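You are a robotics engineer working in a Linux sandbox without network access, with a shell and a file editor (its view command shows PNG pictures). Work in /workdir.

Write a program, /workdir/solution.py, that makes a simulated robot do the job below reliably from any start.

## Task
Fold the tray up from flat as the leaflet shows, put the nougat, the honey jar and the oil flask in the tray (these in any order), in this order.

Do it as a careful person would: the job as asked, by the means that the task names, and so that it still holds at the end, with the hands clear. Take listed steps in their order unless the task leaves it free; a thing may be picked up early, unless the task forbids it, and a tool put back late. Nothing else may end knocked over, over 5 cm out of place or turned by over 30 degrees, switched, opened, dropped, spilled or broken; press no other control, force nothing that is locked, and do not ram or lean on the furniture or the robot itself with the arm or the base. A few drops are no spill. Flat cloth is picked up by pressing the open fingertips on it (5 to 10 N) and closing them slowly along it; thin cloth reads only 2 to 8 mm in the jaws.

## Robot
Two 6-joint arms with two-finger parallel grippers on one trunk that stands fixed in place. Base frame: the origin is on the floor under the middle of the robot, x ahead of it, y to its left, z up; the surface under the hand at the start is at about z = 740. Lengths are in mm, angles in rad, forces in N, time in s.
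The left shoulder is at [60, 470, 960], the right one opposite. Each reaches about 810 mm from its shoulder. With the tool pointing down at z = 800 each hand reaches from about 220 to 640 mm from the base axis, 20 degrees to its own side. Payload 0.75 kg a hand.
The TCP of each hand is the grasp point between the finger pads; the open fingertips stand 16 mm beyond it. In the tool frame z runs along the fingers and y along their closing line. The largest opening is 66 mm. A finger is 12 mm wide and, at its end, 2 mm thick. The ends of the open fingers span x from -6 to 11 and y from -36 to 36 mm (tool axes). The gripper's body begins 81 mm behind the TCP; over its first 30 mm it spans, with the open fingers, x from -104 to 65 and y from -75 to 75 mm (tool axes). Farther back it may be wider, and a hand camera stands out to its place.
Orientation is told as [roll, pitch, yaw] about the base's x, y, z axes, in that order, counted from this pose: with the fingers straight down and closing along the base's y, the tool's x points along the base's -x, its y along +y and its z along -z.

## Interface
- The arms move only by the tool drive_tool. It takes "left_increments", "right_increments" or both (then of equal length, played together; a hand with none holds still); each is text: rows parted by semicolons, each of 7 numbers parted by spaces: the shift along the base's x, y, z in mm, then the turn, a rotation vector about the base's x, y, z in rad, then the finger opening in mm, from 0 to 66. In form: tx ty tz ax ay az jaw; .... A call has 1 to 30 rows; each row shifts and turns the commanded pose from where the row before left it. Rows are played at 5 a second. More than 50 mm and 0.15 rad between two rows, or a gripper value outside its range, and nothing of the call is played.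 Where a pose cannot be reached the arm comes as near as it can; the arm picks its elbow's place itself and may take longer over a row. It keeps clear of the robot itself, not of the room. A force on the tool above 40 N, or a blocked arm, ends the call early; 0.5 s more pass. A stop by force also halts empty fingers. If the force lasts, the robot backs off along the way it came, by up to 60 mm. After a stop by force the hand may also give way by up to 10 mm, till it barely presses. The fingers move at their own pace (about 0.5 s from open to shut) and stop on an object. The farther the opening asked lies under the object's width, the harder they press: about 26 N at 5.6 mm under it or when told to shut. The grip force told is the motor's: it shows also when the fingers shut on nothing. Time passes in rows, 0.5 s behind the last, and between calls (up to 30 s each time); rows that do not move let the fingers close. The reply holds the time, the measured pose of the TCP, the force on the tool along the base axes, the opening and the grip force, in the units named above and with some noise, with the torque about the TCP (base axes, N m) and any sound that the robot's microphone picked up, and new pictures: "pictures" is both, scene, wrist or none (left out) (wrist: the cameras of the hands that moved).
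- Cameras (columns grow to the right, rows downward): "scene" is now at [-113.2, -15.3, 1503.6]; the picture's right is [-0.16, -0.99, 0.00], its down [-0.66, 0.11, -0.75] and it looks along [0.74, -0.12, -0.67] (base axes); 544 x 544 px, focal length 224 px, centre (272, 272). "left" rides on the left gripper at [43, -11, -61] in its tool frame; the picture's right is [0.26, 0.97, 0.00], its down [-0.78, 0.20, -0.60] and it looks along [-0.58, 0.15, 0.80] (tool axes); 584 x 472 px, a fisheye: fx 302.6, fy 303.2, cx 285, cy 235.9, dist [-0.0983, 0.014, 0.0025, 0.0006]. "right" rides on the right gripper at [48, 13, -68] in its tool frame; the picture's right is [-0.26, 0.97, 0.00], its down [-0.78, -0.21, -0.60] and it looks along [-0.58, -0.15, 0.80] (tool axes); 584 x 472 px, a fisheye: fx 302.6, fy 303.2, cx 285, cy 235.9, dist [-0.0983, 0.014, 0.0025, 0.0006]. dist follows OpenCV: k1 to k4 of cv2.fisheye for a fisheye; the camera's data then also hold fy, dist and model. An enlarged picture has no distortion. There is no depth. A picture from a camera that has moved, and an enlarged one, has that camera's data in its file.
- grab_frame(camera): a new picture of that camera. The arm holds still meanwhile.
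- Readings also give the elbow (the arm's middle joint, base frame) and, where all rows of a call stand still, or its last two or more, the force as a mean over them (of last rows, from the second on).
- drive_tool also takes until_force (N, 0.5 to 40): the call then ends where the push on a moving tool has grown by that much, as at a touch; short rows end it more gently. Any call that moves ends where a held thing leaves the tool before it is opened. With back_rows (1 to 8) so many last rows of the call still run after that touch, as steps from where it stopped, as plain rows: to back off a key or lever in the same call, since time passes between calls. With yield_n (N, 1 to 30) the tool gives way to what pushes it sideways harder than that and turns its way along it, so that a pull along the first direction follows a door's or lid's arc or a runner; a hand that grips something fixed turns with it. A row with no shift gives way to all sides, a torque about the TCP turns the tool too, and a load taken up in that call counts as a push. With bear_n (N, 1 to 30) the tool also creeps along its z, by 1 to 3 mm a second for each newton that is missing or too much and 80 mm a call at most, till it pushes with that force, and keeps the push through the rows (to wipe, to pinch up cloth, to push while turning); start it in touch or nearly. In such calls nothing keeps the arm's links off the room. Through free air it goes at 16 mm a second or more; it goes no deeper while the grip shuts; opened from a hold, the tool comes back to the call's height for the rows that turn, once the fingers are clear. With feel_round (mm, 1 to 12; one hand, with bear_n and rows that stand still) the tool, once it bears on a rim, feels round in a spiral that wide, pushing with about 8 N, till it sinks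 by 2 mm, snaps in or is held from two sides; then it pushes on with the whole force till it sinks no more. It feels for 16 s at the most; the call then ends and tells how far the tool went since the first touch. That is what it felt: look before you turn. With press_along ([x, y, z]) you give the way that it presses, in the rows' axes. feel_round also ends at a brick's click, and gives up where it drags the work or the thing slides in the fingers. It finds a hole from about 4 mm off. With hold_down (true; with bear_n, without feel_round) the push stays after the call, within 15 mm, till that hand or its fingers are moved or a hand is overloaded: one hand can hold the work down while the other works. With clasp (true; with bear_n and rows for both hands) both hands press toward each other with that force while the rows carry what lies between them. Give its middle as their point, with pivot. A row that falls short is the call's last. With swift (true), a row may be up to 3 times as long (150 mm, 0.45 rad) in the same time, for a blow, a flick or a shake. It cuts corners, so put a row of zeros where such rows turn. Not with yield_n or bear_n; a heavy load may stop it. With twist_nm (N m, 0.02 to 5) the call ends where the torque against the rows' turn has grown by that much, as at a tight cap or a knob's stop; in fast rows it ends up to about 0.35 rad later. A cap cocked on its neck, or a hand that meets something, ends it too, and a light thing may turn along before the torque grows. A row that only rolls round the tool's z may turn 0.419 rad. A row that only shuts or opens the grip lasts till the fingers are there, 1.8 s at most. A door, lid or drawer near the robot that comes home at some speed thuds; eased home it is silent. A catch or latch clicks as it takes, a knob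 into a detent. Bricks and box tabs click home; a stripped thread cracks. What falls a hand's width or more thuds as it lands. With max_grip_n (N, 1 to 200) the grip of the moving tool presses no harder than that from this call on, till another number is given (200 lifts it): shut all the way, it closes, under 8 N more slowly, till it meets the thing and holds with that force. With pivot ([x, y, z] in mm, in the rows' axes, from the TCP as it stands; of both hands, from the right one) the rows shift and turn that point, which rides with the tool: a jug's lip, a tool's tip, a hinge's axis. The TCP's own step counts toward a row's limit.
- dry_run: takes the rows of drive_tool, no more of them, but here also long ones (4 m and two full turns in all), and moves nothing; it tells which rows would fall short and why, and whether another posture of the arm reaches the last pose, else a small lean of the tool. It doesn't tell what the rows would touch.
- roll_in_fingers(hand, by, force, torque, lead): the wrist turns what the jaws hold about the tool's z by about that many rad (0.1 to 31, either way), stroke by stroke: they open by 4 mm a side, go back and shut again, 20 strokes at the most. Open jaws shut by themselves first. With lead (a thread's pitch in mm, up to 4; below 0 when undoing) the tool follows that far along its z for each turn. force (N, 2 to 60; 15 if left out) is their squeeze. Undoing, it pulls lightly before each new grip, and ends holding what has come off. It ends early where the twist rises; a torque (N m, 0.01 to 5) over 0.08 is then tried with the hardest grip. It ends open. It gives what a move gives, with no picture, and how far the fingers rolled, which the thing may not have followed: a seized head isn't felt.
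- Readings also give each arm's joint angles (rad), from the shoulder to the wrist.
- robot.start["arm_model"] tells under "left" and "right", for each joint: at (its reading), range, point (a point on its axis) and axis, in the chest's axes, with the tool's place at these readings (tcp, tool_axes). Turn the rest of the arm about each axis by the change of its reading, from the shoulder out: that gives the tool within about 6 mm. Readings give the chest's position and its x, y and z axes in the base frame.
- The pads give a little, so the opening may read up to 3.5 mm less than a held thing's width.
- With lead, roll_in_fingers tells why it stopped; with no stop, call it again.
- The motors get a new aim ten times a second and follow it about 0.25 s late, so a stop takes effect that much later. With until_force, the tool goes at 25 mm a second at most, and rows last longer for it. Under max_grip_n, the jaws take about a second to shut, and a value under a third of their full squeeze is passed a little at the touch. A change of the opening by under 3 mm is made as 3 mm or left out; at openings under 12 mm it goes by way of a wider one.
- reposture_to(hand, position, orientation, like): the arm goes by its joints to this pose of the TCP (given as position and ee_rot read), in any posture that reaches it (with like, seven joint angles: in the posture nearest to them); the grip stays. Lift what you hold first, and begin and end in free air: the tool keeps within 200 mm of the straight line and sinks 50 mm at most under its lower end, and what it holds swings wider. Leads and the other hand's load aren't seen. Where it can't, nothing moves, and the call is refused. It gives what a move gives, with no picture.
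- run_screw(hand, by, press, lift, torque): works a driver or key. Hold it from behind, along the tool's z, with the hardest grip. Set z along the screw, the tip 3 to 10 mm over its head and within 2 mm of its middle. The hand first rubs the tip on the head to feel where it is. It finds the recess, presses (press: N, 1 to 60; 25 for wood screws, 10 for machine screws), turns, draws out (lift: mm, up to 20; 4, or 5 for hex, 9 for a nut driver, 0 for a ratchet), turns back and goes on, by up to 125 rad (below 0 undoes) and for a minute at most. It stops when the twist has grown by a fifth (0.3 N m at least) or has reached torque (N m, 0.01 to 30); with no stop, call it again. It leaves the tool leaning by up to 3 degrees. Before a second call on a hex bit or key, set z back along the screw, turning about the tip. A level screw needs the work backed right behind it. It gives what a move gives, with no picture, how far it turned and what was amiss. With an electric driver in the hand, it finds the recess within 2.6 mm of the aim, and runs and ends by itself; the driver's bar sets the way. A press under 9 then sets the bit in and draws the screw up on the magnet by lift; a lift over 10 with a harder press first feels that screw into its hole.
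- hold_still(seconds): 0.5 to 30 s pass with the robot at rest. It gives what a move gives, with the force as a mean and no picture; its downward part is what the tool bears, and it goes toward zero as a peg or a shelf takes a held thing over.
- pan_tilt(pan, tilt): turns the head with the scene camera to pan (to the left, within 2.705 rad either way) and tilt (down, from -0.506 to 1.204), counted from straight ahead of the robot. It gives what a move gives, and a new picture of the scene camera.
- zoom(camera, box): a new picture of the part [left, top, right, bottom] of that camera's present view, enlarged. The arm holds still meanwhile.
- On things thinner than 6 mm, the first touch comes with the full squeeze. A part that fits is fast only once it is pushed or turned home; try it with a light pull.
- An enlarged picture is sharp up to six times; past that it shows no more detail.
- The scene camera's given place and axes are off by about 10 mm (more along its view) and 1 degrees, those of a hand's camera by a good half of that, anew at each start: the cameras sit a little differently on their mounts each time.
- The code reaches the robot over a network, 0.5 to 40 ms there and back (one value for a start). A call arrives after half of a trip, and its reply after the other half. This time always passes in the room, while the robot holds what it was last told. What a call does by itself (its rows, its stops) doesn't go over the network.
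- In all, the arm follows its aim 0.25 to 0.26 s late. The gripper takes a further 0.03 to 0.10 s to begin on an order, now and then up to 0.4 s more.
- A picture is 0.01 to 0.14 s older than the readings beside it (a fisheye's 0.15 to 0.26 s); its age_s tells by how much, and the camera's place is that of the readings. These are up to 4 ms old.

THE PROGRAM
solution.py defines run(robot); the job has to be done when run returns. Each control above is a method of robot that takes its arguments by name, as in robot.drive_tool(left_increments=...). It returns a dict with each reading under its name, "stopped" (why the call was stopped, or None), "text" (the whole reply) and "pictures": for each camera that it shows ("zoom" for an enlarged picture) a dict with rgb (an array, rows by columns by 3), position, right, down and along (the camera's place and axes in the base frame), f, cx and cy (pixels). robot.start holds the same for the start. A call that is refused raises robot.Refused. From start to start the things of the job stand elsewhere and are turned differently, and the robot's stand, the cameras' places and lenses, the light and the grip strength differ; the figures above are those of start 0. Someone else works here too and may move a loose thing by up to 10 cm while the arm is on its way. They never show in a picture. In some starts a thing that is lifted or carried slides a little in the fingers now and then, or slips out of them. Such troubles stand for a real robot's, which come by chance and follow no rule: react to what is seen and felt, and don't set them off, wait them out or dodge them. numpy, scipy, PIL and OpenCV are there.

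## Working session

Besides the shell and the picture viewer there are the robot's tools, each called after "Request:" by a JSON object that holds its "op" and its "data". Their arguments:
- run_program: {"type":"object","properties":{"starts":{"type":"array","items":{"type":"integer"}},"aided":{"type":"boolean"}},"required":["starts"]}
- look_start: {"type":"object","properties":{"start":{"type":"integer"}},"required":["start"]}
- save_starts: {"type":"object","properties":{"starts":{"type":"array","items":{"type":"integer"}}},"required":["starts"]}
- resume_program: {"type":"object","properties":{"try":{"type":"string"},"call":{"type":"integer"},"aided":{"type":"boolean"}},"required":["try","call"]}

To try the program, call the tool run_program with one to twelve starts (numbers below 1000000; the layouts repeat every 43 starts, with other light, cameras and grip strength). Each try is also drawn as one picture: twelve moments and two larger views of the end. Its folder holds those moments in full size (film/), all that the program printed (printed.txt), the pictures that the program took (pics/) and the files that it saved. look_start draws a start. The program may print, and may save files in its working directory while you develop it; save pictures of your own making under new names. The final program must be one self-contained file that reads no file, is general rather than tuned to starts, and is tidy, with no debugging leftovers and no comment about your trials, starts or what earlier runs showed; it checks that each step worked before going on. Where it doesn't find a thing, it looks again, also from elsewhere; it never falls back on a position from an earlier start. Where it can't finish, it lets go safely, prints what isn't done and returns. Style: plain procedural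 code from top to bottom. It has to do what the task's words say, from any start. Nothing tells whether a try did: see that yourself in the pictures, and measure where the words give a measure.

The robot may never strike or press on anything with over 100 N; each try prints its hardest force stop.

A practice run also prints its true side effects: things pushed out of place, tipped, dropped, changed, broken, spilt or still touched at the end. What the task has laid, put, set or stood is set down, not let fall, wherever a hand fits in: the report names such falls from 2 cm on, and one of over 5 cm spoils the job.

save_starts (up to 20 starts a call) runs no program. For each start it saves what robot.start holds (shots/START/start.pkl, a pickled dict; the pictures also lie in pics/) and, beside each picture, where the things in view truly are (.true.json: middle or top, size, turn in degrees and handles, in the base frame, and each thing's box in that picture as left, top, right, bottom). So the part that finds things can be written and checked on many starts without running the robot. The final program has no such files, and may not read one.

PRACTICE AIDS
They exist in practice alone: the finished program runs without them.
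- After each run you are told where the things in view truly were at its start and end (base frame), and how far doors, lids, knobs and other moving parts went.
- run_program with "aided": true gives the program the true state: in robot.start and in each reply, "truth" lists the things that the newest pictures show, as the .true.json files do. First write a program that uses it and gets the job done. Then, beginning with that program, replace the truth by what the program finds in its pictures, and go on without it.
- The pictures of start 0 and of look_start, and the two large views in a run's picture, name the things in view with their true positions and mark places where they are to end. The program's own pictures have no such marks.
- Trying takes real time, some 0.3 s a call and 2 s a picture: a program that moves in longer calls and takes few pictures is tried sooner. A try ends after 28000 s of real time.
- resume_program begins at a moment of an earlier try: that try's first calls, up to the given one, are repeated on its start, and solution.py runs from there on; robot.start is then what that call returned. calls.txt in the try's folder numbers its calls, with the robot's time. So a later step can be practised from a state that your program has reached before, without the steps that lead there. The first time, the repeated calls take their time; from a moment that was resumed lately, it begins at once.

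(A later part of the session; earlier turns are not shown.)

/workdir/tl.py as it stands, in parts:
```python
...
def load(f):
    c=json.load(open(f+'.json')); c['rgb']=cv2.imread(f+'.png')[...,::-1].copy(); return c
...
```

```bash
cd /workdir && cat src/b_estimate.py
```

```text
# ---------------------------------------------------------------- the card

CARD = 3.0
HALF_LENGTH, HALF_WIDTH, WALL_HEIGHT, EAR_ROOT = 118.2, 66.5, 53.2, 114.9
WALL = {1: 0, -1: 1}
EAR = {(1, 1): 2, (1, -1): 3, (-1, 1): 4, (-1, -1): 5}
END = {1: 6, -1: 9}
BASE = 12


def blank_panels():
    """For each panel its outline in the flat, its parent, a point on its crease and the crease's axis."""
    panels = []
    for side in WALL:
        outline = [(-EAR_ROOT, 66.5), (EAR_ROOT, 66.5), (EAR_ROOT, 119.7), (-EAR_ROOT, 119.7)]
        panels.append((np.array(outline) * [1, side], BASE, (0, HALF_WIDTH * side, 1.5), (side, 0, 0)))
    for end, side in EAR:
        outline = [(EAR_ROOT, 69.3), (173, 69.3), (176.5, 73), (176.5, 101), (152, 114.5), (EAR_ROOT, 117.5)]
        panels.append((np.array(outline) * [end, side], WALL[side], (EAR_ROOT * end, 0, 1.5), (0, -end, 0)))
    for end, first in END.items():
        strips = ((HALF_LENGTH, 171.4, 68, 68), (171.4, 178.1, 64, 64), (178.1, 229, 63.8, 61))
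        for (near, far, a, b), parent in zip(strips, (BASE, first, first + 1)):
            outline = [(near, -a), (far, -b), (far, b), (near, a)]
            panels.append((np.array(outline) * [end, 1], parent, (near * end, 0, 1.5), (0, -end, 0)))
    corners = np.array([(-1, -1), (1, -1), (1, 1), (-1, 1)]) * [HALF_LENGTH, HALF_WIDTH]
    return panels + [(corners, BASE, (0, 0, 0), (0, 0, 0))]


def rim_points(panels):
    """Points along all panels' edges: their panel, their place in the flat and their outward normal."""
    owners, points, normals = [], [], []
    for index, (outline, *_) in enumerate(panels):
        for a, b in zip(outline, np.roll(outline, -1, 0)):
            normal = unit([a[1] - b[1], b[0] - a[0], 0])
            normal *= np.sign(normal[:2] @ (a - outline.mean(0)))
            count = max(1, int(np.linalg.norm(b - a) / 5))
            for p in a + np.outer(np.arange(count) + 0.5, b - a) / count:
                if not (abs(p[0]) > 228.9 and 20 < abs(p[1]) < 50):
                    owners.append(index)
                    points.append([*p, 0])
                    normals.append(normal)
    return np.array(owners), np.array(points), np.array(normals)


PANELS = blank_panels()
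RIM = rim_points(PANELS)


def panel_frames(angles):
    turns, shifts = np.tile(np.eye(3), (13, 1, 1)), np.zeros((13, 3))
    for index, (_, parent, crease, axis) in enumerate(PANELS[:BASE]):
        fold = spin(np.radians(angles[index]) * np.array(axis))
        turns[index] = turns[parent] @ fold
        shifts[index] = shifts[parent] + turns[parent] @ (crease - fold @ crease)
    return turns, shifts


def folded(frames, owners, points):
    return np.einsum("nij,nj->ni", frames[0][owners], points) + frames[1][owners]


def card_mask(picture, place, axes, angles, scale=2):
    """Where a camera at this pose in the tray's frame would see the card's faces."""
    mask = np.zeros(np.array(picture["rgb"].shape[:2]) * scale, np.uint8)
    share = np.linspace(0, 1, 10, endpoint=False)[None, :, None]
    for (outline, *_), turn, shift in zip(PANELS, *panel_frames(angles)):
        flat = (outline[:, None] * (1 - share) + np.roll(outline, -1, 0)[:, None] * share).reshape(-1, 2)
        face = CARD * ((place - shift) @ turn[:, 2] > CARD / 2)
        pixels = project(picture, np.c_[flat, np.full(len(flat), face)] @ turn.T + shift, place, axes)
        cv2.fillPoly(mask, [np.round(((np.clip(pixels, -3000, 3000) + 0.5) * scale - 0.5) * 8).astype(np.int32)],
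                     1, shift=3)
    return mask


def silhouette(picture, place, axes, angles):
    """The rim points that should show against the table: panel, place in the flat, pixel, outward normal."""
    frames = panel_frames(angles)
    owners, points, normals = RIM
    faces = ((place - frames[1]) * frames[0][:, :, 2]).sum(1) > CARD / 2
    points = points + np.outer(faces[owners], [0, 0, CARD])
    pixels, along, beyond = (project(picture, folded(frames, owners, points + step), place, axes)
                             for step in (0, np.cross(normals, [0, 0, 1.0]), normals))
    outward = unit((along - pixels)[:, ::-1] * [-1, 1])
    outward *= np.sign(((beyond - pixels) * outward).sum(1))[:, None]
    probes = pixels[:, None] + outward[:, None] * np.array([-4, -2, 2, 5, 9])[:, None]
    covered = sample(card_mask(picture, place, axes, angles), probes * 2 + 0.5)
    keep = (covered == [1, 1, 0, 0, 0]).all(1) & (pixels > 4).all(1)
    keep &= (pixels < np.array(picture["rgb"].shape[1::-1]) - 4).all(1)
    return owners[keep], points[keep], pixels[keep], outward[keep]


def card_edges(image, pixels, outward, reach):
    """How far along each normal pale card gives way to brown wood, and whether it does."""
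    steps = np.arange(-reach - 4, reach + 4.1, 0.5)
    colours = sample(image, pixels[:, None] + outward[:, None] * steps[:, None])
    inside, outside = colours[:, :-16], colours[:, 16:]
    fall = colours[:, 6:-10, 2] - colours[:, 10:-6, 2]
    fits = (outside[..., 0] > 1.45 * outside[..., 2]) & (outside[..., 0] > 25)
    fits &= (inside[..., 2] > 0.6 * inside[..., 0]) & (inside[..., 2] > 1.6 * outside[..., 2])
    rows, best = np.arange(len(pixels)), (fall * fits).argmax(1)
    found = ((fall * fits)[rows, best] > 12) & (best > 0) & (best < fall.shape[1] - 1)
    before, peak, after = (fall[rows, np.clip(best + k, 0, fall.shape[1] - 1)] for k in (-1, 0, 1))
    fine = np.clip((before - after) / np.minimum(before - 2 * peak + after, -1e-3) / 2, -1, 1)
    return steps[8:-8][best] + fine / 2, found


def fit_card(picture, place, axes, angles, spread):
    """Refine the camera's pose in the tray's frame and the creases' angles on the card's outline.

    Gives their 18 corrections, these corrections' covariance and the panels of the edge points that agree.
    """
    image = cv2.GaussianBlur(picture["rgb"].astype(np.float32), (0, 0), 0.8)
    nudges = np.diag([0.1] * 3 + [1e-3] * 3 + [0.1] * 12)
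    prior, change, reach = np.linalg.inv(spread), np.zeros(18), None

    def across(c):
        seen = project(picture, folded(panel_frames(angles + c[6:]), owners, points),
                       place + c[:3], spin(c[3:6]) @ axes)
        return ((seen - pixels) * outward).sum(1)

    for _ in range(12):
        owners, points, pixels, outward = silhouette(picture, place + change[:3], spin(change[3:6]) @ axes,
                                                     angles + change[6:])
        if len(owners) < 10:
            break
        slopes = np.stack([across(change + nudge) / nudge.sum() for nudge in nudges], 1)
        doubt = 3 * np.sqrt(((slopes @ spread) * slopes).sum(1)) + 3
        last = reach == 3
        reach = max(3, int(min(doubt.max(), 48) if reach is None else reach * 0.65))
        offsets, found = card_edges(image, pixels, outward, reach)
        found &= abs(offsets) < doubt + 3
        width, start = max(0.7, reach / 4), change
        for _ in range(4):
            misses = slopes @ (change - start) - offsets
            weights = found / (1 + (misses / width) ** 2) / (2 * width) ** 2
            posterior = np.linalg.inv(prior + slopes.T @ (slopes * weights[:, None]))
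            change = change - posterior @ (slopes.T @ (weights * misses) + prior @ change)
        if last:
            return change, posterior, owners[found & (abs(misses) < 1.5)]
    return np.zeros(18), spread, np.zeros(0, int)


# ---------------------------------------------------------------- the running estimate

OFFSETS = {LEFT: slice(0, 6), RIGHT: slice(12, 18)}
MOUNT = {LEFT: slice(6, 12), RIGHT: slice(18, 24), "scene": slice(24, 30)}
TRAY, ANGLES = slice(30, 33), slice(33, 45)


def start_estimate():
    arm = [0.02, 0.015, 0.015, 0.05, 0.04, 0.05] + [8.0] * 3 + [0.01] * 3
    S.x = np.zeros(45)
    S.cov = np.diag(np.square(arm + arm + [10.0] * 3 + [0.02] * 3 + [20, 20, 0.1] + [0.1] * 12))
    S.mount = {}
    for hand in HANDS:
        (place, axes), (tcp, tool) = stated_camera(S.reply["pictures"][hand]), read_pose(hand)
        S.mount[hand] = (tool.T @ (place - tcp), tool.T @ axes)


def assume(indices, values, doubt):
    """Forget what is known of these entries of the estimate and take these values for them."""
    indices = np.arange(len(S.x))[indices]
    S.x[indices] = values
    S.cov[indices], S.cov[:, indices] = 0, 0
    S.cov[indices, indices] = np.square(doubt)


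def crease(index):
    return ANGLES.start + index


def tray_may_have_moved(shift=3.0, turn=0.02):
    S.cov[TRAY, TRAY] += np.diag([shift, shift, turn]) ** 2


def tray_frame(x=None):
    along, left, yaw = (S.x if x is None else x)[TRAY]
    return np.array([along, left, TABLE_Z]), spin([0, 0, yaw])


def camera_pose(picture, x=None):
    x = S.x if x is None else x
    name = picture["camera"]
    mount = x[MOUNT[name]]
    if name == "scene":
        place, axes = stated_camera(picture)
        return place + mount[:3], spin(mount[3:]) @ axes
    tcp, tool, _ = forward(name, picture["joints"] + x[OFFSETS[name]])
    lens = TIP + spin(mount[3:]) @ (S.mount[name][0] + mount[:3] - TIP)
    return tcp + tool @ lens, tool @ spin(mount[3:]) @ S.mount[name][1]


def camera_over_tray(picture, x=None):
    (place, axes), (origin, turn) = camera_pose(picture, x), tray_frame(x)
    return turn.T @ (place - origin), turn.T @ axes


def learn_from(picture):
    """Update the estimate from the card's outline; gives the panels of the edge points that agree."""
    place, axes = camera_over_tray(picture)
    slopes = np.zeros((18, len(S.x)))
    slopes[6:, ANGLES] = np.eye(12)
    for index, nudge in enumerate(np.eye(len(S.x))[:ANGLES.start] * 1e-4):
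        p, a = camera_over_tray(picture, S.x + nudge)
        slopes[:6, index] = np.r_[p - place, spin_of(a @ axes.T)] / 1e-4
    spread = slopes @ S.cov @ slopes.T + np.diag(np.square([0.5] * 3 + [0.003] * 3 + [0.1] * 12))
    change, posterior, agreeing = fit_card(picture, place, axes, S.x[ANGLES], spread)
    if len(agreeing) >= 20:
        gain = S.cov @ slopes.T @ np.linalg.inv(spread)
        S.x, S.cov = S.x + gain @ change, S.cov - gain @ (spread - posterior) @ gain.T
    return agreeing


def fingertip_outline():
    """Points on the open fingertips' outline in the tool's frame, their tangents and a point inside each finger."""
    rows = []
    for side in (1, -1):
        inner = np.array([-2.65, side * 33.5, 16])
        for start, tangent, lengths in ((inner, [-0.31, side * 0.08, -1], np.arange(2, 26, 2.0)),
                                        (inner, [1.0, 0, 0], np.arange(1.5, 9, 0.8)),
                                        (inner + [10.3, side * 1.8, 0], [0.2, side * 0.46, -1], np.arange(2, 26, 2.0))):
            rows += [(start + length * np.array(tangent), tangent, [2.5, side * 36, 4]) for length in lengths]
    return np.array(rows).transpose(1, 0, 2)


def learn_mount(picture):
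    """Find a hand camera's place on its gripper from the dark open fingertips against the card."""
    hand = picture["camera"]
    place, axes = S.mount[hand]
    points, tangents, inside = fingertip_outline()
    image = cv2.GaussianBlur(np.log(picture["rgb"][..., 0].astype(np.float32) + 10), (0, 0), 0.7)
    pixels = project(picture, points, place, axes)
    outward = unit((project(picture, points + tangents / 2, place, axes) - pixels)[:, ::-1] * [-1, 1])
    outward *= np.sign(((pixels - project(picture, inside, place, axes)) * outward).sum(1))[:, None]
    grid = np.stack(np.meshgrid(*[np.arange(-21, 21.1, 1.4)] * 3), -1).reshape(-1, 3)
    tried = project(picture, points[None, ::2] - grid[:, None], place, axes)
    contrast = sample(image, tried + 2.5 * outward[::2]) - sample(image, tried - 2.5 * outward[::2])
    shift = grid[np.clip(contrast, -0.3, 0.5).sum(1).argmax()]
    for reach in (5, 3, 2):
        pixels, steps = project(picture, points, place + shift, axes), np.arange(-reach - 1, reach + 1.1, 0.25)
        light = np.exp(sample(image, pixels[:, None] + outward[:, None] * steps[:, None]))
        rise = light[:, 8:] - light[:, :-8]
        offsets = steps[4:-4][rise.argmax(1)]
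        found = (rise.max(1) > 10) & (abs(offsets) < reach)
        slopes = np.stack([((project(picture, points, place + shift + nudge, axes) - pixels) * outward).sum(1) / 0.1
                           for nudge in np.eye(3) * 0.1], 1)
        change = np.zeros(3)
        for _ in range(4):
            weights = found / (1 + (slopes @ change - offsets) ** 2)
            change = np.linalg.solve(slopes.T @ (slopes * weights[:, None]) + np.eye(3), slopes.T @ (weights * offsets))
        shift = shift + change
    if (found & (abs(slopes @ change - offsets) < 1)).sum() < 30:
        return False
    assume(np.arange(3) + MOUNT[hand].start, shift + MOUNT_BIAS, 0.6)
    return True


MOUNT_BIAS = np.array([-0.3, 0.0, 0.6])
```

```bash
cd /workdir && cat src/c_arms.py
```

```text
# ---------------------------------------------------------------- moving the arms

DEADBAND = np.array([2.2, 11.0, 6.8, 2.7, 3.2, 2.5]) / 1000
STIFFNESS = np.array([78, 275, 255, 65, 160, 40.0]) * 1000
NO_FORCE = np.zeros(3)


def start_arms():
    """An arm's order is the joint angles it is to reach, plus what it takes to beat friction and to press."""
    S.arm = {hand: arm_model(hand) for hand in HANDS}
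    S.order = {hand: SimpleNamespace(q=read_joints(hand), slack=np.zeros(6), load=np.zeros(6), extra=np.zeros(6),
                                     force=NO_FORCE, trim=NO_FORCE, jaw=OPEN) for hand in HANDS}


def settle(hand, free=False):
    """Take the place where the arm has come to rest for its aim."""
    order, q = S.order[hand], read_joints(hand)
    beyond = order.q + order.slack + order.load + order.extra - q
    order.q, order.slack, order.extra = q, np.clip(beyond, -DEADBAND, DEADBAND), np.zeros(6)
    order.load, order.force = (np.zeros(6), NO_FORCE) if free else (beyond - order.slack, order.force)


def insist(hand):
    """Keep up the push with which the arm has come to rest, so that its next move makes good what it fell short."""
    order, q = S.order[hand], read_joints(hand)
    order.q, order.extra = q, order.extra + order.q - q


def pose_at(hand, q, point=TIP, frame=None):
    origin, turn = frame or tray_frame()
    place, axes, _ = forward(hand, q + S.x[OFFSETS[hand]])
    return turn.T @ (place + axes @ point - origin), turn.T @ axes


def where(hand, point=TIP, frame=None):
    return pose_at(hand, read_joints(hand), point, frame)


def aimed(hand, point=TIP, frame=None):
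    return pose_at(hand, S.order[hand].q, point, frame)


def goal(at=None, axes=None, jaw=None, force=None, rows=1):
    return SimpleNamespace(at=at, axes=axes, jaw=jaw, force=force, rows=rows)


def joint_path(hand, goals, point, step, frame):
    """For each row on the way through these goals: the joint angles, the opening and the force to press with."""
    origin, turn = frame or tray_frame()
    order, offsets, path = S.order[hand], S.x[OFFSETS[hand]], []
    (at, axes), jaw, force, q = aimed(hand, point, frame), order.jaw, turn.T @ order.force, order.q
    for target in goals:
        shift = np.zeros(3) if target.at is None else target.at - at
        twist = np.zeros(3) if target.axes is None else spin_of(target.axes @ axes.T)
        gain = np.zeros(3) if target.force is None else target.force - force
        jaw = jaw if target.jaw is None else float(np.clip(target.jaw, 0, OPEN))
        count = int(max(target.rows, np.ceil(np.linalg.norm(shift) / step), np.ceil(np.linalg.norm(twist) / 0.09)))
        for _ in range(count):
            at, axes, force = at + shift / count, spin(twist / count) @ axes, force + gain / count
            q = inverse(hand, origin + turn @ (at - axes @ point), turn @ axes, q + offsets) - offsets
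            path.append((q, jaw, turn @ force))
    return path


def increments(hand, path, point):
    order, rows = S.order[hand], []
    place, axes, _ = forward(hand, order.q + order.slack + order.load + order.extra)
    for q, jaw, force in path:
        _, tool, jacobian = forward(hand, q)
        order.slack = np.clip(order.slack + 12 * (q - order.q), -DEADBAND, DEADBAND)
        order.trim = order.trim * min(1, np.linalg.norm(force) / (np.linalg.norm(order.force) + 1e-6))
        push = force + order.trim
        order.load = jacobian.T @ np.r_[push, np.cross(tool @ point, push)] / STIFFNESS
        order.q, order.jaw, order.force = q, jaw, force
        order.extra = order.extra * (1 if np.linalg.norm(force) > 0.01 else 0.5)
        p, r, _ = forward(hand, q + order.slack + order.load + order.extra)
        rows.append("%.3f %.3f %.3f %.5f %.5f %.5f %.2f" % (*(p - place), *spin_of(r @ axes.T), jaw))
        place, axes = p, r
    return "; ".join(rows)


def drive(ways, points, step, frame=None, **options):
    """Play the hands' goals together; tells whether they were played to the end."""
    paths = {hand: joint_path(hand, goals, points[hand], step, frame) for hand, goals in ways.items()}
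    count = max(len(path) for path in paths.values())
    for first in range(0, count, 30):
        rows = {hand + "_increments": increments(hand, (path + path[-1:] * count)[first:min(first + 30, count)],
                                                 points[hand]) for hand, path in paths.items()}
        listen(S.robot.drive_tool(**rows, **options))
        if S.reply["stopped"]:
            for hand in ways:
                settle(hand, free=True)
                S.order[hand].slack = np.zeros(6)
            return False
    return True


def listen(reply):
    S.reply = reply
    S.clicks += reply["text"].lower().count("click")


def wait(seconds=0.5):
    listen(S.robot.hold_still(seconds=seconds))


def work(hand, goals, point=TIP, step=6, frame=None, **options):
    """Move one hand that may be touching something."""
    return drive({hand: goals}, {hand: point}, step, frame, **options)


def travel(hand, goals, point=TIP, step=25, frame=None, **options):
    """Move one hand that ends in free air."""
    done = work(hand, goals, point, step, frame, **options)
    settle(hand, free=True)
    return done


def travel_both(ways, points, step=25, frame=None):
    done = drive(ways, points, step, frame)
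    for hand in ways:
        settle(hand, free=True)
    return done


def arrive(hand, at, axes, point=TIP, within=1.5, frame=None):
    """Bring a free hand to a pose in as many corrections as it takes."""
    for _ in range(4):
        travel(hand, [goal(at, axes)], point, 12, frame)
        if np.linalg.norm(where(hand, point, frame)[0] - at) < within:
            break


def feel(hand):
    """Trim the push of a hand that bears on the table by what it reads; tells whether it was about right."""
    order = S.order[hand]
    excess = S.reply[hand + "_wrist_force"] + order.force
    sideways = excess[:2] * max(0, 1 - 6 / (np.linalg.norm(excess[:2]) + 1e-9))
    order.trim = np.clip(order.trim + np.clip(np.r_[0.5 * sideways, 0.8 * excess[2]], -7, 7), -25, 25)
    return abs(excess[2]) < 2.5 and np.linalg.norm(sideways) < 4


def bear(points):
    for _ in range(5):
        if all([feel(hand) for hand in points]):
            break
        drive({hand: [goal()] for hand in points}, points, 4)


def press(points, newtons, height=CARD):
    """Set the fingertips, which hover just above the card, down on it and bear on it."""
    drive({hand: [goal(np.r_[aimed(hand, point)[0][:2], height - 1], rows=2), goal(force=[0, 0, -0.3 * newtons])]
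           for hand, point in points.items()}, points, 4)
    for hand in points:
        settle(hand)
        S.order[hand].force, S.order[hand].trim = np.array([0, 0, -newtons]), np.array([0, 0, 0.7 * newtons])
    bear(points)


def rise(hand, height, jaw=None, frame=None):
    settle(hand)
    at = aimed(hand, frame=frame)[0]
    travel(hand, [goal(force=NO_FORCE), goal(at + [0, 0, 6], rows=2),
                  goal(np.r_[at[:2], max(height, at[2] + 6)], jaw=jaw)], frame=frame)


def leaning(toward, degrees, yaw=0):
    """Tool axes in the tray's frame: closing along u, turned by yaw, its top leaning toward a direction."""
    return spin(np.cross([0, 0, 1], unit([*toward, 0])) * np.radians(degrees)) @ about(2, yaw - 90) @ DOWN


def fingertip(axes, toward, gap=OPEN):
    """The low corner of that fingertip which lies farther along a direction."""
    return CORNER + [0, np.sign(axes[:, 1] @ toward) * (gap / 2 + 0.5), 0]


def width(hand):
    return S.reply[hand + "_width"]


def photograph(camera):
    wait()
    picture = dict(S.robot.grab_frame(camera=camera)["pictures"][camera], camera=camera)
    if camera in HANDS:
        picture["joints"] = read_joints(camera)
    return picture


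def look(camera):
    return learn_from(photograph(camera))
```

```bash
cd /workdir && cat src/f_walls.py src/g_ends.py dev.py exp.py
```

```text
# ---------------------------------------------------------------- the blank and its long walls

BENCH = np.array([388.0, 0.0, np.pi / 2])
CORNERS = {LEFT: CORNER, RIGHT: CORNER}
FIRM = 25
TIPS = {LEFT: TIP, RIGHT: TIP}


def stand_back(*hands):
    travel_both({hand: [goal([200 * SIDE[hand], 0, 200], leaning([SIDE[hand], 0], 15, -40 * SIDE[hand]))]
                 for hand in hands}, TIPS)


def learn_mounts():
    for hand in HANDS:
        side = SIDE[hand]
        for along in (120, 90, 60):
            travel(hand, [goal([along * side, 0, 130], leaning([side, 0], 10, -60 * side), OPEN)])
            picture = photograph(hand)
            if learn_mount(picture):
                learn_from(picture)
                break


def calibrate():
    """Look at the flat blank from several postures, which shows each arm's joint offsets."""
    for u, v, z, lean, yaw in ((220, -60, 120, 0, 90), (200, 0, 150, 0, 60), (200, 0, 60, 30, 0),
                               (110, 0, 100, 25, 0), (90, 60, 110, 22, 90), (90, -60, 110, 22, 90)):
        travel_both({hand: [goal([u * side, v, z], leaning([side, 0], lean, -yaw * side), OPEN)]
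                     for hand, side in SIDE.items()}, TIPS)
        for hand in HANDS:
            look(hand)


def slide_blank():
    """Draw the flat blank under two fingertips to where both arms reach all its sides."""
    across = 0 if abs(S.x[TRAY][0] - BENCH[0]) < 65 else 93 * np.sign(S.x[TRAY][0] - BENCH[0])
    square = spin([0, 0, BENCH[2] - S.x[TRAY][2]])
    for height in (70, 12):
        travel_both({hand: [goal([145 * side, across, height], square @ leaning([side, 0], 15, -50 * side), 0)]
                     for hand, side in SIDE.items()}, CORNERS)
    press(CORNERS, 14)
    for _ in range(4):
        start = S.x[TRAY].copy()
        shift, turn = np.r_[(BENCH - start)[:2], 0], BENCH[2] - start[2]
        if np.linalg.norm(shift) < 8 and abs(turn) < 0.035:
            break
        shares, ways = np.linspace(0, 1, int(max(np.linalg.norm(shift), abs(turn) * 170) / 8) + 3), {}
        for hand in HANDS:
            settle(hand)
            arm = aimed(hand, CORNER, TABLE)[0] - [*start[:2], 0]
            track = [[*start[:2], 0] + shift * share + spin([0, 0, turn * share]) @ arm for share in shares]
            ways[hand] = [goal(b, force=4.5 * unit(b - a) + [0, 0, -9]) for a, b in zip(track, track[1:])]
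            ways[hand].append(goal(force=[0, 0, -9]))
        before = [where(hand, CORNER, TABLE)[0][:2] for hand in HANDS]
        drive(ways, CORNERS, 20, TABLE)
        after = [where(hand, CORNER, TABLE)[0][:2] for hand in HANDS]
        turn = np.arctan2(*(after[0] - after[1])[::-1]) - np.arctan2(*(before[0] - before[1])[::-1])
        middle = np.mean(after, 0) + spin([0, 0, turn])[:2, :2] @ (start[:2] - np.mean(before, 0))
        assume(TRAY, [*middle, start[2] + turn], [6, 6, 0.04])
        for hand in HANDS:
            look(hand)
    for hand in HANDS:
        rise(hand, 70)
    tray_may_have_moved()


def astride(hand, out, tilt=0, lean=22):
    """Tool axes that close along an outward direction of the tray, with their top tilted that way."""
    square = leaning([SIDE[hand], 0], lean, -90 * SIDE[hand]) if out[1] else leaning([1, 0], 0)
    return spin(np.cross([0, 0, 1], out) * np.radians(tilt)) @ square


def hold_down(hand, u, v, axes, newtons=FIRM):
    travel(hand, [goal([u, v, max(75, aimed(hand)[0][2])], axes, 0), goal([u, v, 14])], CORNER)
    press({hand: CORNER}, newtons)


def grip_force(hand):
    return S.reply[hand + "_gripper_force"]


def inner_tip(hand, out):
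    return fingertip(astride(hand, out), -out, width(hand))


def nip(hand, out, edge, tilt):
    """Bear on the card with the inner fingertip and, with that one at rest, close the outer one on the card's edge."""
    inner = inner_tip(hand, out)
    press({hand: inner}, FIRM)
    settle(hand)
    at = aimed(hand, inner)[0]
    gap = edge - out @ at - 1
    work(hand, [goal(at - out * (width(hand) - gap) / 2, jaw=gap - 1, rows=3), goal()], inner, max_grip_n=13)
    bear({hand: inner})
    work(hand, [goal(axes=astride(hand, out, 1), jaw=gap - 4.5, rows=3)], inner_tip(hand, out))
    bear({hand: inner_tip(hand, out)})
    work(hand, [goal(jaw=gap - 8, rows=3), goal(axes=astride(hand, out, tilt), rows=3)], inner_tip(hand, out))
    bear({hand: inner_tip(hand, out)})
    return grip_force(hand) > 3


def rock(tilts, out, by):
    """Tilt the nipping hands inward about their inner fingertips, which bends the card up; tells if it stayed nipped."""
    for tilt in range(4, by + 1, 4):
        for hand in tilts:
            settle(hand)
            feel(hand)
        drive({hand: [goal(axes=astride(hand, out, first - tilt), jaw=46, force=[0, 0, -FIRM] - 2 * out, rows=2)]
               for hand, first in tilts.items()}, {hand: inner_tip(hand, out) for hand in tilts}, 6)
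    wait(4)
    state('rocked')
    held = min(grip_force(hand) for hand in tilts) > 3
    ease_off(*tilts)
    for hand in tilts:
        rise(hand, 50, OPEN)
    tray_may_have_moved(5)
    return held


def ease_off(*hands):
    """Stop pressing before the jaws open, or they would drag the card along."""
    for hand in hands:
        settle(hand)
    drive({hand: [goal(force=[0, 0, -2], rows=2), goal(jaw=width(hand) + 4, force=NO_FORCE, rows=2)] for hand in hands},
          TIPS, 6)


def loosen_wall(side):
    """Bend a long wall up from flat, far enough for it to stay clear of the table.

    Each hand stands astride the wall, nips it between its edge and the base, and rocks it up. A nip on the flat edge
    lasts for a few degrees only, so the hands take turns until both have a finger well below the edge.
    """
    out, edge = np.array([0.0, side, 0]), HALF_WIDTH + WALL_HEIGHT
    axes = {LEFT: astride(LEFT, out, 3), RIGHT: astride(RIGHT, out, 2)}
    inner = {hand: fingertip(axes[hand], -out) for hand in HANDS}
    at = {hand: np.array([75 * SIDE[hand], 57 * side, 0]) for hand in HANDS}
    travel_both({hand: [goal(at[hand] + [0, 0, 90], axes[hand], OPEN), goal(at[hand] + [0, 0, 35])]
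                 for hand in HANDS}, inner)
    for hand in HANDS:
        look(hand)
    for hand in HANDS:
        arrive(hand, at[hand] + [0, 0, 9], axes[hand], inner[hand], 2)
    if not (nip(LEFT, out, edge, -4) and nip(RIGHT, out, edge, 1)):
        return False
    ease_off(LEFT)
    work(RIGHT, [goal(axes=astride(RIGHT, out, -3), rows=2)], inner_tip(RIGHT, out))
    travel(LEFT, [goal(at[LEFT] + [0, 0, 8], jaw=OPEN, rows=2), goal(axes=astride(LEFT, out, 1.5))], inner[LEFT])
    if not nip(LEFT, out, edge, 1):
        return False
    held = rock({LEFT: 1, RIGHT: -3}, out, 24)
    assume([crease(WALL[side])], 17, 5)
    state('loose')
    return held


def behind_edge(angle, radius, depth=10):
    """Where a fingertip holds a flap at this angle, with depth of it below the edge: outward and up from the crease."""
    turn, slope = np.radians(angle), np.radians(max(angle, 85))
    edge = radius * np.array([np.cos(turn), np.sin(turn)]) + 1.5 * np.array([np.sin(turn), 1 - np.cos(turn)])
    return edge - depth * np.array([np.cos(slope), np.sin(slope)])


def raise_wall(side, top):
    """Hook a loosened long wall with the right hand's outer finger and bend it far past upright, so that it stays."""
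    out = np.array([0.0, side, 0])
    axes = astride(RIGHT, out, lean=28)
    outer = fingertip(axes, out, 52)

    def on_arc(angle, newtons, clear=0):
        reach, up = behind_edge(angle, WALL_HEIGHT, 10 if clear == 0 else 13)
        slope = np.radians(max(angle, 70))
        return goal(np.array([-30, side * (HALF_WIDTH + reach + clear), max(up, 5)]),
                    force=newtons * np.array([0, -side * np.sin(slope), np.cos(slope)]))

    travel(RIGHT, [goal([-75, 126 * side, 75], axes, 52)], outer)
    look(RIGHT)
    hold_down(LEFT, 20, -20 * side, astride(LEFT, out, lean=30))
    look(RIGHT)
    first = S.x[crease(WALL[side])]
    start = on_arc(first, 0, 8).at
    travel(RIGHT, [goal([*start[:2], 75]), goal(start + [0, 0, 8])], outer)
    arrive(RIGHT, start, axes, outer, 2)
    work(RIGHT, [on_arc(first, 3), on_arc(first + 3, 5)], outer)
    for angle in [a for a in (35, 50, 70, 90, 110, 122, 128, 130, 136, 142, 146, 150) if first + 8 < a <= top] + [top]:
        drive({RIGHT: [on_arc(angle, 6)], LEFT: [goal(force=[0, 4 * side, -FIRM])]}, {RIGHT: outer, LEFT: CORNER}, 6)
        if np.linalg.norm(S.reply["right_wrist_force"]) > FIRM:
            break
        insist(RIGHT)
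        feel(LEFT)
    wait(6); state('top',RIGHT,outer)
    drive({RIGHT: [on_arc(back, 0) for back in np.linspace(angle, 65, 9)], LEFT: [goal(force=[0, 0, -FIRM])]},
          {RIGHT: outer, LEFT: CORNER}, 12)
    rise(RIGHT, 90)
    rise(LEFT, 90)
    assume([crease(WALL[side])], 0.58 * angle, 8)
    tray_may_have_moved()
    state('back',RIGHT,outer)


# ---------------------------------------------------------------- the ears and the ends

SHANK = np.array([2.0, 0.0, 4.0])


def hold_base(hand, u, lean, newtons=18):
    """Hold the tray by its base, from above its walls."""
    axes = leaning([SIDE[hand], 0], lean)
    travel(hand, [goal([u, 0, 100], axes, 0)], CORNER)
    hold_down(hand, u, 0, axes, newtons)


def behind_ear(end, side, angle, clear=9):
    angles = S.x[ANGLES].copy()
    angles[EAR[end, side]] = angle
    return folded(panel_frames(angles), [EAR[end, side]], np.array([[150 * end, 113 * side, -clear]]))[0]


def fold_ear(hand, side, top=150):
    """Sweep an ear round with the shut fingers, far enough for it to spring back to square."""
    end, axes = SIDE[hand], leaning([SIDE[hand], 0], 15, -40 * SIDE[hand])
    start = behind_ear(end, side, S.x[ANGLES][EAR[end, side]], 17)
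    travel(hand, [goal([*start[:2], 105], axes, 0)], SHANK)
    look(hand)
    first = S.x[ANGLES][EAR[end, side]]
    start = behind_ear(end, side, first, 17)
    arrive(hand, start + [0, 0, 30], axes, SHANK, 3)
    arrive(hand, start, axes, SHANK, 3)
    work(hand, [goal(behind_ear(end, side, angle)) for angle in np.linspace(first, top, 12)], SHANK, 8)
    arrive(hand, behind_ear(end, side, top), axes, SHANK, 2)
    wait(5)
    travel(hand, [goal(behind_ear(end, side, angle)) for angle in np.linspace(top, 65, 6)], SHANK, 12)
    rise(hand, 100)
    assume([crease(EAR[end, side])], 88, 10)
    state('ear done')


def on_flap(end, outer, curl, radius=38, clear=0.0):
    """A point behind an end's inner wall, with the outer wall at one angle and the two creases above it curled."""
    angles = np.zeros(12)
    angles[END[end]:END[end] + 3] = outer, curl / 2, curl / 2
    return folded(panel_frames(angles), [END[end] + 2], np.array([[(178.1 + radius) * end, 0, -clear]]))[0]


def loosen_flap(hand):
    """Nip an end's flat flap by its edge and bend the inner wall up a little, so that a fingertip gets under it."""
    end = SIDE[hand]
    out = np.array([end, 0.0, 0])
    axes = astride(hand, out, 3)
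    inner = fingertip(axes, -out)
    travel(hand, [goal([166.5 * end, 5, 100], axes, OPEN), goal([166.5 * end, 5, 40])], inner)
    look(hand)
    arrive(hand, [166.5 * end, 5, 9], axes, inner, 2)
    if not nip(hand, out, 229, -4):
        return False
    held = rock({hand: -4}, out, 20)
    assume(crease(END[end]) + np.arange(3), [1, 6, 6], [1, 3, 3])
    state('loose',hand,inner,(150*end,0,30))
    return held


def lift_flap(hand):
    """Work a slanting fingertip under an end's loosened flap and curl it up, so that it stays standing."""
    end, axes = SIDE[hand], leaning([SIDE[hand], 0], 45)
    tip = TIP + [0, np.sign(axes[0, 1]) * end * 18, 0]
    travel(hand, [goal([240 * end, 0, 60], axes, 35), goal([240 * end, 0, 35])], tip)
    look(hand)
    arrive(hand, [237 * end, 0, 6], axes, tip, 2)
    work(hand, [goal([232 * end, 0, 2.5], rows=2), goal([216 * end, 0, 2.5], force=[-2 * end, 0, 0], rows=4)], tip)
    state('under',hand,tip,(150*end,0,30))
    work(hand, [goal([213 * end, 0, 12], force=[-3 * end, 0, 1], rows=3), goal([209 * end, 0, 25], rows=3)], tip)
    for share in np.linspace(0.25, 1, 4):
        work(hand, [goal(on_flap(end, 88 * s, 22, 36), force=NO_FORCE) for s in share + np.linspace(-0.1, 0, 3)], tip)
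    wait(4)
    travel(hand, [goal(on_flap(end, 88 * s, 22 * s, 36 + 30 * (1 - s))) for s in np.linspace(1, 0.35, 8)], tip, 12)
    travel(hand, [goal([240 * end, 0, 120])], tip)
    assume(crease(END[end]) + np.arange(3), [50, 2, 10], [8, 3, 4])
    state('released',hand,tip,(150*end,0,30))


def pinch_wall(hand, side):
    out = np.array([0.0, side, 0])
    axes, at = astride(hand, out, -2, 25), np.array([40 * SIDE[hand], HALF_WIDTH * side, 28])
    travel(hand, [goal(at + [15 * SIDE[hand], 0, 60], axes, OPEN)])
    look(hand)
    arrive(hand, at, axes, TIP, 2)
    work(hand, [goal(jaw=30, rows=3), goal(jaw=0, rows=3), goal(rows=4)], max_grip_n=25)
    assume([crease(WALL[side])], 88, 4)
    state('pinch',hand)


def square_walls(hand):
    """Set both long walls upright, and hold the tray by the far one, whose end then backs the end wall."""
    other = OTHER[hand]
    travel(hand, [goal([60 * SIDE[hand], HALF_WIDTH, 100], astride(hand, np.array([0, 1, 0]), 0, 25), OPEN)])
    hold_base(other, 45 * SIDE[other], 20)
    pinch_wall(hand, 1)
    work(hand, [goal(jaw=OPEN), goal(rows=3)])
    rise(hand, 90)
    pinch_wall(hand, -1)
    settle(hand)
    S.order[hand].force, S.order[hand].trim = np.array([0, 0, -20.0]), np.array([0, 0, 20.0])
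    bear({hand: TIP})
    rise(other, 100)
    state('held',hand)


def roll_end(hand):
    """Push the standing flap over with the inner finger, back it with the outer one, and pinch the two walls home."""
    end = SIDE[hand]
    out = np.array([end, 0.0, 0])
    axes = astride(hand, out, 20)
    way = np.sign(axes[:, 1] @ out)
    inner = TIP - way * np.array([0, 28.5, 0])
    travel(hand, [goal([225 * end, 0, 130], axes, 54)], inner)
    look(hand)
    print(angles(S.x[ANGLES]))
    travel(hand, [goal([205 * end, 0, 75])], inner)
    for outer, curl in ((70, 15), (90, 22), (91, 45), (91, 68), (91, 90)):
        arrive(hand, on_flap(end, outer, curl, 38), axes, inner, 2)
        if curl>30: state(f'push {outer} {curl}',hand,inner,(110*end,0,50),60)
    for curl, lean in ((105, 16), (120, 12), (135, 8), (150, 5), (165, 2), (180, 0)):
        at, axes = on_flap(end, 90, curl, 38), astride(hand, out, lean)
        gap = (120.5 + 3 * (curl < 110) - end * at[0]) / np.cos(np.radians(lean))
        middle = at + way * axes[:, 1] * gap / 2
        work(hand, [goal(middle, axes, gap - 1, [0, 0, -8 * np.sin(np.radians(curl))], rows=3), goal()], max_grip_n=25)
        state(f'roll {curl} gap {gap:.0f} g{grip_force(hand):.0f} {middle}',hand,TIP,(110*end,0,50),60); S.robot.grab_frame(camera=OTHER[hand])
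    work(hand, [goal(jaw=0), goal(rows=8)])
    state(f'pinch g{grip_force(hand):.0f}',hand,TIP,(110*end,0,50),60); S.robot.grab_frame(camera=OTHER[hand])
    work(hand, [goal(jaw=50), goal(rows=3)])
    rise(hand, 100)
    state('rolled',hand,TIP,(110*end,0,50),60)


import pickle,base64,inspect
np.set_printoptions(precision=1,suppress=True,linewidth=200)
AN=['N','F','LN','LF','RN','RF','Lo','Lt','Li','Ro','Rt','Ri']
L,R=LEFT,RIGHT
class Counter:
    def __init__(s,r): s._r=r; s.n=0; s.start=r.start; s.Refused=r.Refused
    def __getattr__(s,k):
        f=getattr(s._r,k)
        def g(**a):
            out=f(**a); s.n+=1
            pickle.dump((s.n,k,a,{x:y for x,y in out.items() if x not in('pictures','truth')}),open('calls.pkl','ab'))
            if out.get('truth'): note(out['truth'])
            for line in out['text'].split('\n'):
                if any(w in line.lower() for w in('click','sound','thud','crack','short','heard')): print('  #',s.n,line[:150])
            if out.get('stopped'): print('  #',s.n,'stopped',out['stopped'][:90])
            return out
        return g
D=SimpleNamespace(ang=np.zeros(12),tray=None,things={})
def note(truth):
    T={t['name']:t for t in truth}; D.things.update(T)
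    if 'tray' in T:
        t=T['tray']; yaw=np.radians(t['yaw']); yaw+=np.pi*(np.sin(yaw)<0); D.tray=np.array([*t['centre'][:2],yaw]); D.tilt=(t['tilt'],t['centre'][2])
    if D.tray is None: return
    for n,t in T.items():
        if 'now' not in t or not n.startswith('tray'): continue
        p=spin([0,0,D.tray[2]]).T@(np.array(t['pivot'])-[*D.tray[:2],740]); e=1 if p[0]>0 else -1; s=1 if p[1]>0 else -1
        D.ang[EAR[e,s] if 'ear' in n else END[e] if 'outer' in n else END[e]+1 if 'top' in n else END[e]+2 if 'inner' in n else WALL[s]]=t['now']
def begin(robot):
    S.robot=Counter(robot); S.reply=robot.start
    if 'SAVED' in globals():
        d=pickle.loads(base64.b64decode(SAVED)); S.robot.n=d.pop('n'); vars(D).update(d.pop('D')); vars(S).update(d); [vars(o).setdefault('trim',np.zeros(3)) for o in S.order.values()]; return
    S.clicks=0; start_arms(); start_estimate(); D.scene={k:v for k,v in robot.start['pictures']['scene'].items() if k!='rgb'}
    if robot.start.get('truth'): note(robot.start['truth'])
def save(name):
    wait(); d={k:v for k,v in vars(S).items() if k not in('robot','reply')}; d['n']=S.robot.n; d['D']=vars(D)
    pickle.dump(d,open(name+'.pkl','wb')); print('CHECKPOINT',name,S.robot.n)
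def close(P=(0,0,30),s=75):
    o,T=tray_frame(); u,v=project(D.scene,o+T@np.array(P,float),*stated_camera(D.scene)); S.robot.zoom(camera='scene',box=[int(u-s),int(v-s),int(u+s),int(v+s)])
def angles(a): return ' '.join(f"{n}={x:.0f}" for n,x in zip(AN,a) if abs(x)>1.5)
def changed():
    old=getattr(D,'shown',np.zeros(12)); k=abs(D.ang-old)>.8; D.shown=np.where(k,D.ang,old)
    return ' '.join(f"{n}={x:.0f}" for n,x,c in zip(AN,D.ang,k) if c)
def state(tag,h=None,pt=TIP,P=(0,0,30),s=75):
    close(P,s); o,T=tray_frame()
    x='' if h is None else f"tip {np.round(where(h,pt)[0]).astype(int)} F {np.round(T.T@S.reply[h+'_wrist_force']).astype(int)} w {width(h)}"
    print(tag,f"#{S.robot.n} t{S.reply['t']:.0f}",x,changed(),D.tray is not None and f"| tray {D.tray[0]:.0f} {D.tray[1]:.0f} {np.degrees(D.tray[2]):.0f} {D.tilt if D.tilt[0] else ''}")
def true_angles(doubt=1): assume(ANGLES,D.ang,doubt)
_drive=drive
def drive(ways,points,step,frame=None,**options):
    want={h:joint_path(h,g,points[h],step,frame) for h,g in ways.items()}
    ok=_drive(ways,points,step,frame,**options); f=lambda a,d=1:' '.join(f'{x:.{d}f}' for x in a); T=(frame or tray_frame())[1]
    fr=[x for x in inspect.stack() if x.function not in('drive','work','travel','travel_both','arrive','press','bear')][0]
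    for h,path in want.items():
        q,jaw,F=path[-1]; P,A=pose_at(h,q,points[h],frame); p,a=where(h,points[h],frame); lim=S.arm[h].limits
        bad=[k for k in range(6) if any(x[0][k]<lim[k,0] or x[0][k]>lim[k,1] for x in path)]
        if bad: print('  LIMIT',S.robot.n,fr.function,h,bad)
        open('log.txt','a').write(f"{S.robot.n} {fr.function} {h[0]} n{len(path)} aim {f(P,0)} err {f(p-P)} rot {f(np.degrees(spin_of(a@A.T)))} F {f(T.T@F,0)} {f(T.T@S.order[h].trim,0) if F.any() else ''}| {f(T.T@S.reply[h+'_wrist_force'],0)} jaw {jaw:.0f} {width(h)} {S.reply[h+'_gripper_force']:.0f} {'' if ok else 'STOP'}\n")
    return ok
def handzoom(h,pt,s=50):
    m=S.mount[h]; c=dict(f=302.6,fy=303.2,cx=285,cy=235.9,model='fisheye',dist=[-0.0983,0.014,0.0025,0.0006])
    u,v=project(c,pt,m[0]+S.x[MOUNT[h]][:3],m[1]); S.robot.zoom(camera=h,box=[int(u-s),int(v-s),int(u+s),int(v+s)])
def run(robot):
    begin(robot)
    raise_wall(1,150)
    for hand in HANDS:
        stand_back(hand)
        hold_base(OTHER[hand],-10*SIDE[hand],20)
        for side in(1,-1): fold_ear(hand,side)
        rise(OTHER[hand],100)
    save('ears')
    hand=L
    stand_back(R)
    if not loosen_flap(hand): return
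    rise(hand,100)
    square_walls(R)
    lift_flap(hand)
    save('flap')
    roll_end(L)
```

```bash
cd /workdir && ls runs/049_start14 runs/049_start14/pics | tail -60; cat runs/049_start14/printed.txt | tail -50; ls tmp old | head -80
```

```text
364_left.json
364_left.png
382_zoom.json
382_zoom.png
385_zoom.json
385_zoom.png
394_right.json
394_right.png
398_zoom.json
398_zoom.png
403_right.json
403_right.png
407_zoom.json
407_zoom.png
414_zoom.json
414_zoom.png
417_left.json
417_left.png
423_zoom.json
423_zoom.png
432_zoom.json
432_zoom.png
437_left.json
437_left.png
443_zoom.json
443_zoom.png
445_zoom.json
445_zoom.png
450_zoom.json
450_zoom.png
452_zoom.json
452_zoom.png
453_right.json
453_right.png
455_zoom.json
455_zoom.png
456_right.json
456_right.png
458_zoom.json
458_zoom.png
459_right.json
459_right.png
461_zoom.json
461_zoom.png
462_right.json
462_right.png
464_zoom.json
464_zoom.png
465_right.json
465_right.png
467_zoom.json
467_zoom.png
468_right.json
468_right.png
470_zoom.json
470_zoom.png
471_right.json
471_right.png
475_zoom.json
475_zoom.png
top #236 t263 tip [-27  31  32] F [-12  12  16] w 53.6 N=138 F=75 LN=-7 RN=-7 | tray 387 -1 91 
back #240 t269 tip [-26  88  88] F [ 0 -1 -4] w 52.3 N=82 LN=-1 RN=-1 | tray 387 -1 92 
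ear done #257 t300  N=70 LN=90 | tray 395 -3 89 
ear done #273 t326  F=60 LF=85 | tray 389 -3 94 
ear done #296 t361  N=72 RN=88 | tray 389 -3 94 
ear done #313 t386  F=57 RF=-2 | tray 389 -3 94 
CHECKPOINT ears 315
rocked #336 t414  LF=89 Lt=9 Li=21 | tray 389 -1 95 
loose #339 t417 tip [166   7  30] F [ 2  0 -4] w 66.0 LF=85 Lt=0 Li=6 | tray 388 -2 94 
pinch #351 t434 tip [-37  64  30] F [-1  1  5] w 2.0 N=90 | tray 388 -2 94 
pinch #360 t446 tip [-40 -63  28] F [ 4 -5  0] w 2.0 N=82 F=91 | tray 391 -1 96 
held #367 t452 tip [-41 -62  27] F [ 2 -2 19] w 2.0 F=92 | tray 391 -2 96 
under #375 t460 tip [221  -4   1] F [12  4 14] w 35.0  | tray 391 -2 96 
released #384 t479 tip [241   0 118] F [-2 -5 -3] w 35.0 LF=88 Lo=46 Lt=1 Li=8 | tray 391 -2 96 
CHECKPOINT flap 385
N=82 F=91 LN=87 LF=89 RN=82 RF=89 Lo=48 Lt=2 Li=10
push 91 45 #394 t489 tip [90 -1 89] F [6 4 3] w 53.8 LF=90 Lo=90 Lt=20 Li=21 | tray 391 -2 96 
push 91 68 #396 t490 tip [78 -1 75] F [6 3 4] w 54.0 LN=91 Lt=44 | tray 391 -2 96 
push 91 90 #401 t493 tip [75  1 59] F [-5 -5  0] w 54.3 LN=90 Lo=86 Lt=71 Li=20 | tray 391 -2 96 
roll 105 gap 50 g1 [99.6  0.  43.6] #403 t494 tip [105   2  37] F [3 1 4] w 48.5 N=84 LN=88 Lo=83 Lt=74 Li=45 | tray 391 -2 96 
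roll 120 gap 43 g1 [99.6  0.  35.9] #406 t496 tip [104   4  31] F [3 3 4] w 41.9 N=85 Lo=85 Li=58 | tray 391 -2 96 
roll 135 gap 37 g0 [102.3   0.   28.9] #409 t497 tip [105   5  23] F [5 4 3] w 36.1 Lo=87 Lt=80 Li=66 | tray 391 -2 96 
roll 150 gap 29 g1 [106.   0.  23.] #412 t498 tip [106   6  19] F [2 3 4] w 28.6 Lt=78 Li=77 | tray 391 -2 96 
roll 165 gap 20 g1 [110.4   0.   18.9] #415 t500 tip [109   6  18] F [2 4 3] w 18.5 LN=89 Lo=89 Lt=75 Li=92 | tray 391 -2 96 
  # 417 stopped stopped in row 4 (left hand): the held thing left the tool; the commanded pose is now the 
roll 180 gap 11 g24 [115.2   0.   16.7] #418 t501 tip [112   6  17] F [-2 -1  3] w 8.5 N=84 Lo=90 Lt=70 Li=110 | tray 391 -2 96 
pinch g24 #421 t504 tip [112   6  18] F [-3 -3  3] w 8.5  | tray 391 -2 96 
rolled #425 t507 tip [112   7  94] F [ 0  0 -4] w 50.2 N=82 LN=86 LF=88 Lo=52 Lt=43 Li=62 | tray 390 0 95 
old:
card.py
har.py
kin.py
lib0.py
show_start.py
steps.py
t1.py
t2.py
t3.py
t4.py
t5.py
t6.py
t7.py
t8.py
vis0.py

tmp:
all.pkl
m.png
```

```bash
cd /workdir && cat shots/14/pics/000_scene.true.json | python3 -c "
import json,sys
d=json.load(sys.stdin)
for t in (d if isinstance(d,list) else d.get('things',d)): print(t)
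"
```

```text
{'name': 'tray', 'centre': [375.0, 17.0, 741.0], 'size': [236.0, 133.0, 3.0], 'yaw': -72.0, 'tilt': 0, 'foot_top_z': [740.0, 743.0], 'box': [237, 274, 301, 314]}
{'name': 'nougat', 'centre': [591.0, 193.0, 756.0], 'size': [58.0, 46.0, 32.0], 'yaw': -134.0, 'tilt': 0, 'foot_top_z': [740.0, 772.0], 'box': [225, 245, 240, 259]}
{'name': 'tray inside', 'top': [379.0, 18.0, 743.0], 'size': [192.0, 106.0], 'yaw': -72.0}
{'name': 'honey jar', 'centre': [378.0, 412.0, 772.0], 'size': [52.0, 52.0, 65.0], 'yaw': -175.0, 'tilt': 0, 'foot_top_z': [740.0, 805.0], 'box': [162, 276, 180, 295]}
{'name': 'oil flask', 'centre': [362.0, -396.0, 803.0], 'size': [39.0, 39.0, 127.0], 'yaw': -42.0, 'tilt': 0, 'foot_top_z': [740.0, 867.0], 'box': [365, 276, 385, 301]}
{'name': 'tray front wall', 'centre': [287.0, -12.0, 741.0], 'moves': 'turns', 'axis': [-0.31, 0.95, 0.0], 'pivot': [312.0, -4.0, 741.0], 'now': 0.0, 'shut_open': [90.0, 0.0], 'box': [245, 298, 306, 326]}
{'name': 'tray right front ear', 'centre': [333.0, -149.0, 741.0], 'handles': [[345.0, -171.0, 741.0]], 'moves': 'turns', 'axis': [-0.95, -0.31, 0.0], 'pivot': [322.0, -121.0, 741.0], 'now': 0.0, 'shut_open': [90.0, 0.0], 'box': [301, 296, 318, 309]}
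{'name': 'tray left wall top', 'centre': [321.0, 183.0, 741.0], 'moves': 'turns', 'axis': [0.95, 0.31, 0.0], 'pivot': [322.0, 180.0, 741.0], 'now': 0.0, 'shut_open': [90.0, 0.0], 'box': [223, 290, 230, 317]}
{'name': 'tray left inner wall', 'centre': [312.0, 211.0, 741.0], 'handles': [[306.0, 229.0, 741.0]], 'moves': 'turns', 'axis': [0.95, 0.31, 0.0], 'pivot': [320.0, 186.0, 741.0], 'now': 0.0, 'shut_open': [90.0, 0.0], 'box': [210, 290, 228, 320]}
{'name': 'tray left outer wall', 'centre': [330.0, 155.0, 741.0], 'moves': 'turns', 'axis': [0.95, 0.31, 0.0], 'pivot': [339.0, 130.0, 741.0], 'now': 0.0, 'shut_open': [90.0, 0.0], 'box': [224, 286, 244, 318]}
{'name': 'tray left front ear', 'centre': [243.0, 126.0, 741.0], 'handles': [[239.0, 151.0, 741.0]], 'moves': 'turns', 'axis': [0.95, 0.31, 0.0], 'pivot': [251.0, 97.0, 741.0], 'now': 0.0, 'shut_open': [90.0, 0.0], 'box': [229, 314, 248, 327]}
{'name': 'tray right outer wall', 'centre': [421.0, -121.0, 741.0], 'moves': 'turns', 'axis': [-0.95, -0.31, 0.0], 'pivot': [412.0, -95.0, 741.0], 'now': 0.0, 'shut_open': [90.0, 0.0], 'box': [290, 271, 313, 298]}
{'name': 'tray right wall top', 'centre': [430.0, -149.0, 741.0], 'moves': 'turns', 'axis': [-0.95, -0.31, 0.0], 'pivot': [429.0, -146.0, 741.0], 'now': 0.0, 'shut_open': [90.0, 0.0], 'box': [301, 271, 314, 295]}
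{'name': 'tray left back ear', 'centre': [418.0, 183.0, 741.0], 'handles': [[406.0, 205.0, 741.0]], 'moves': 'turns', 'axis': [0.95, 0.31, 0.0], 'pivot': [429.0, 156.0, 741.0], 'now': 0.0, 'shut_open': [90.0, 0.0], 'box': [222, 277, 238, 289]}
{'name': 'tray right inner wall', 'centre': [439.0, -177.0, 741.0], 'handles': [[445.0, -194.0, 741.0]], 'moves': 'turns', 'axis': [-0.95, -0.31, 0.0], 'pivot': [431.0, -152.0, 741.0], 'now': 0.0, 'shut_open': [90.0, 0.0], 'box': [303, 269, 325, 294]}
{'name': 'tray right back ear', 'centre': [508.0, -92.0, 741.0], 'handles': [[512.0, -116.0, 741.0]], 'moves': 'turns', 'axis': [-0.95, -0.31, 0.0], 'pivot': [500.0, -63.0, 741.0], 'now': 0.0, 'shut_open': [90.0, 0.0], 'box': [285, 264, 302, 273]}
```

```bash
cd /workdir && cat mont.py; cd runs/049_start14/pics && python3 ../../../mont.py /workdir/tmp/m.png 3 1 459_right.png 462_right.png 465_right.png 468_right.png 471_right.png 475_zoom.png
```

```text
import sys,cv2,numpy as np
def mont(files,out,cols=2,scale=1.0,labels=None):
    ims=[cv2.imread(f) if isinstance(f,str) else f for f in files]
    ims=[cv2.resize(i,None,fx=scale,fy=scale,interpolation=cv2.INTER_AREA if scale<1 else cv2.INTER_CUBIC) for i in ims]
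    h=max(i.shape[0] for i in ims); w=max(i.shape[1] for i in ims)
    rows=(len(ims)+cols-1)//cols
    M=np.zeros((rows*h,cols*w,3),np.uint8)
    for k,i in enumerate(ims):
        r,c=divmod(k,cols); M[r*h:r*h+i.shape[0],c*w:c*w+i.shape[1]]=i
        lab=labels[k] if labels else (files[k].split('/')[-1][:-4] if isinstance(files[k],str) else '')
        cv2.putText(M,lab,(c*w+3,r*h+14),0,0.45,(0,255,255),1)
    cv2.imwrite(out,M)
if __name__=='__main__':
    mont(sys.argv[4:],sys.argv[1],int(sys.argv[2]),float(sys.argv[3]))
```

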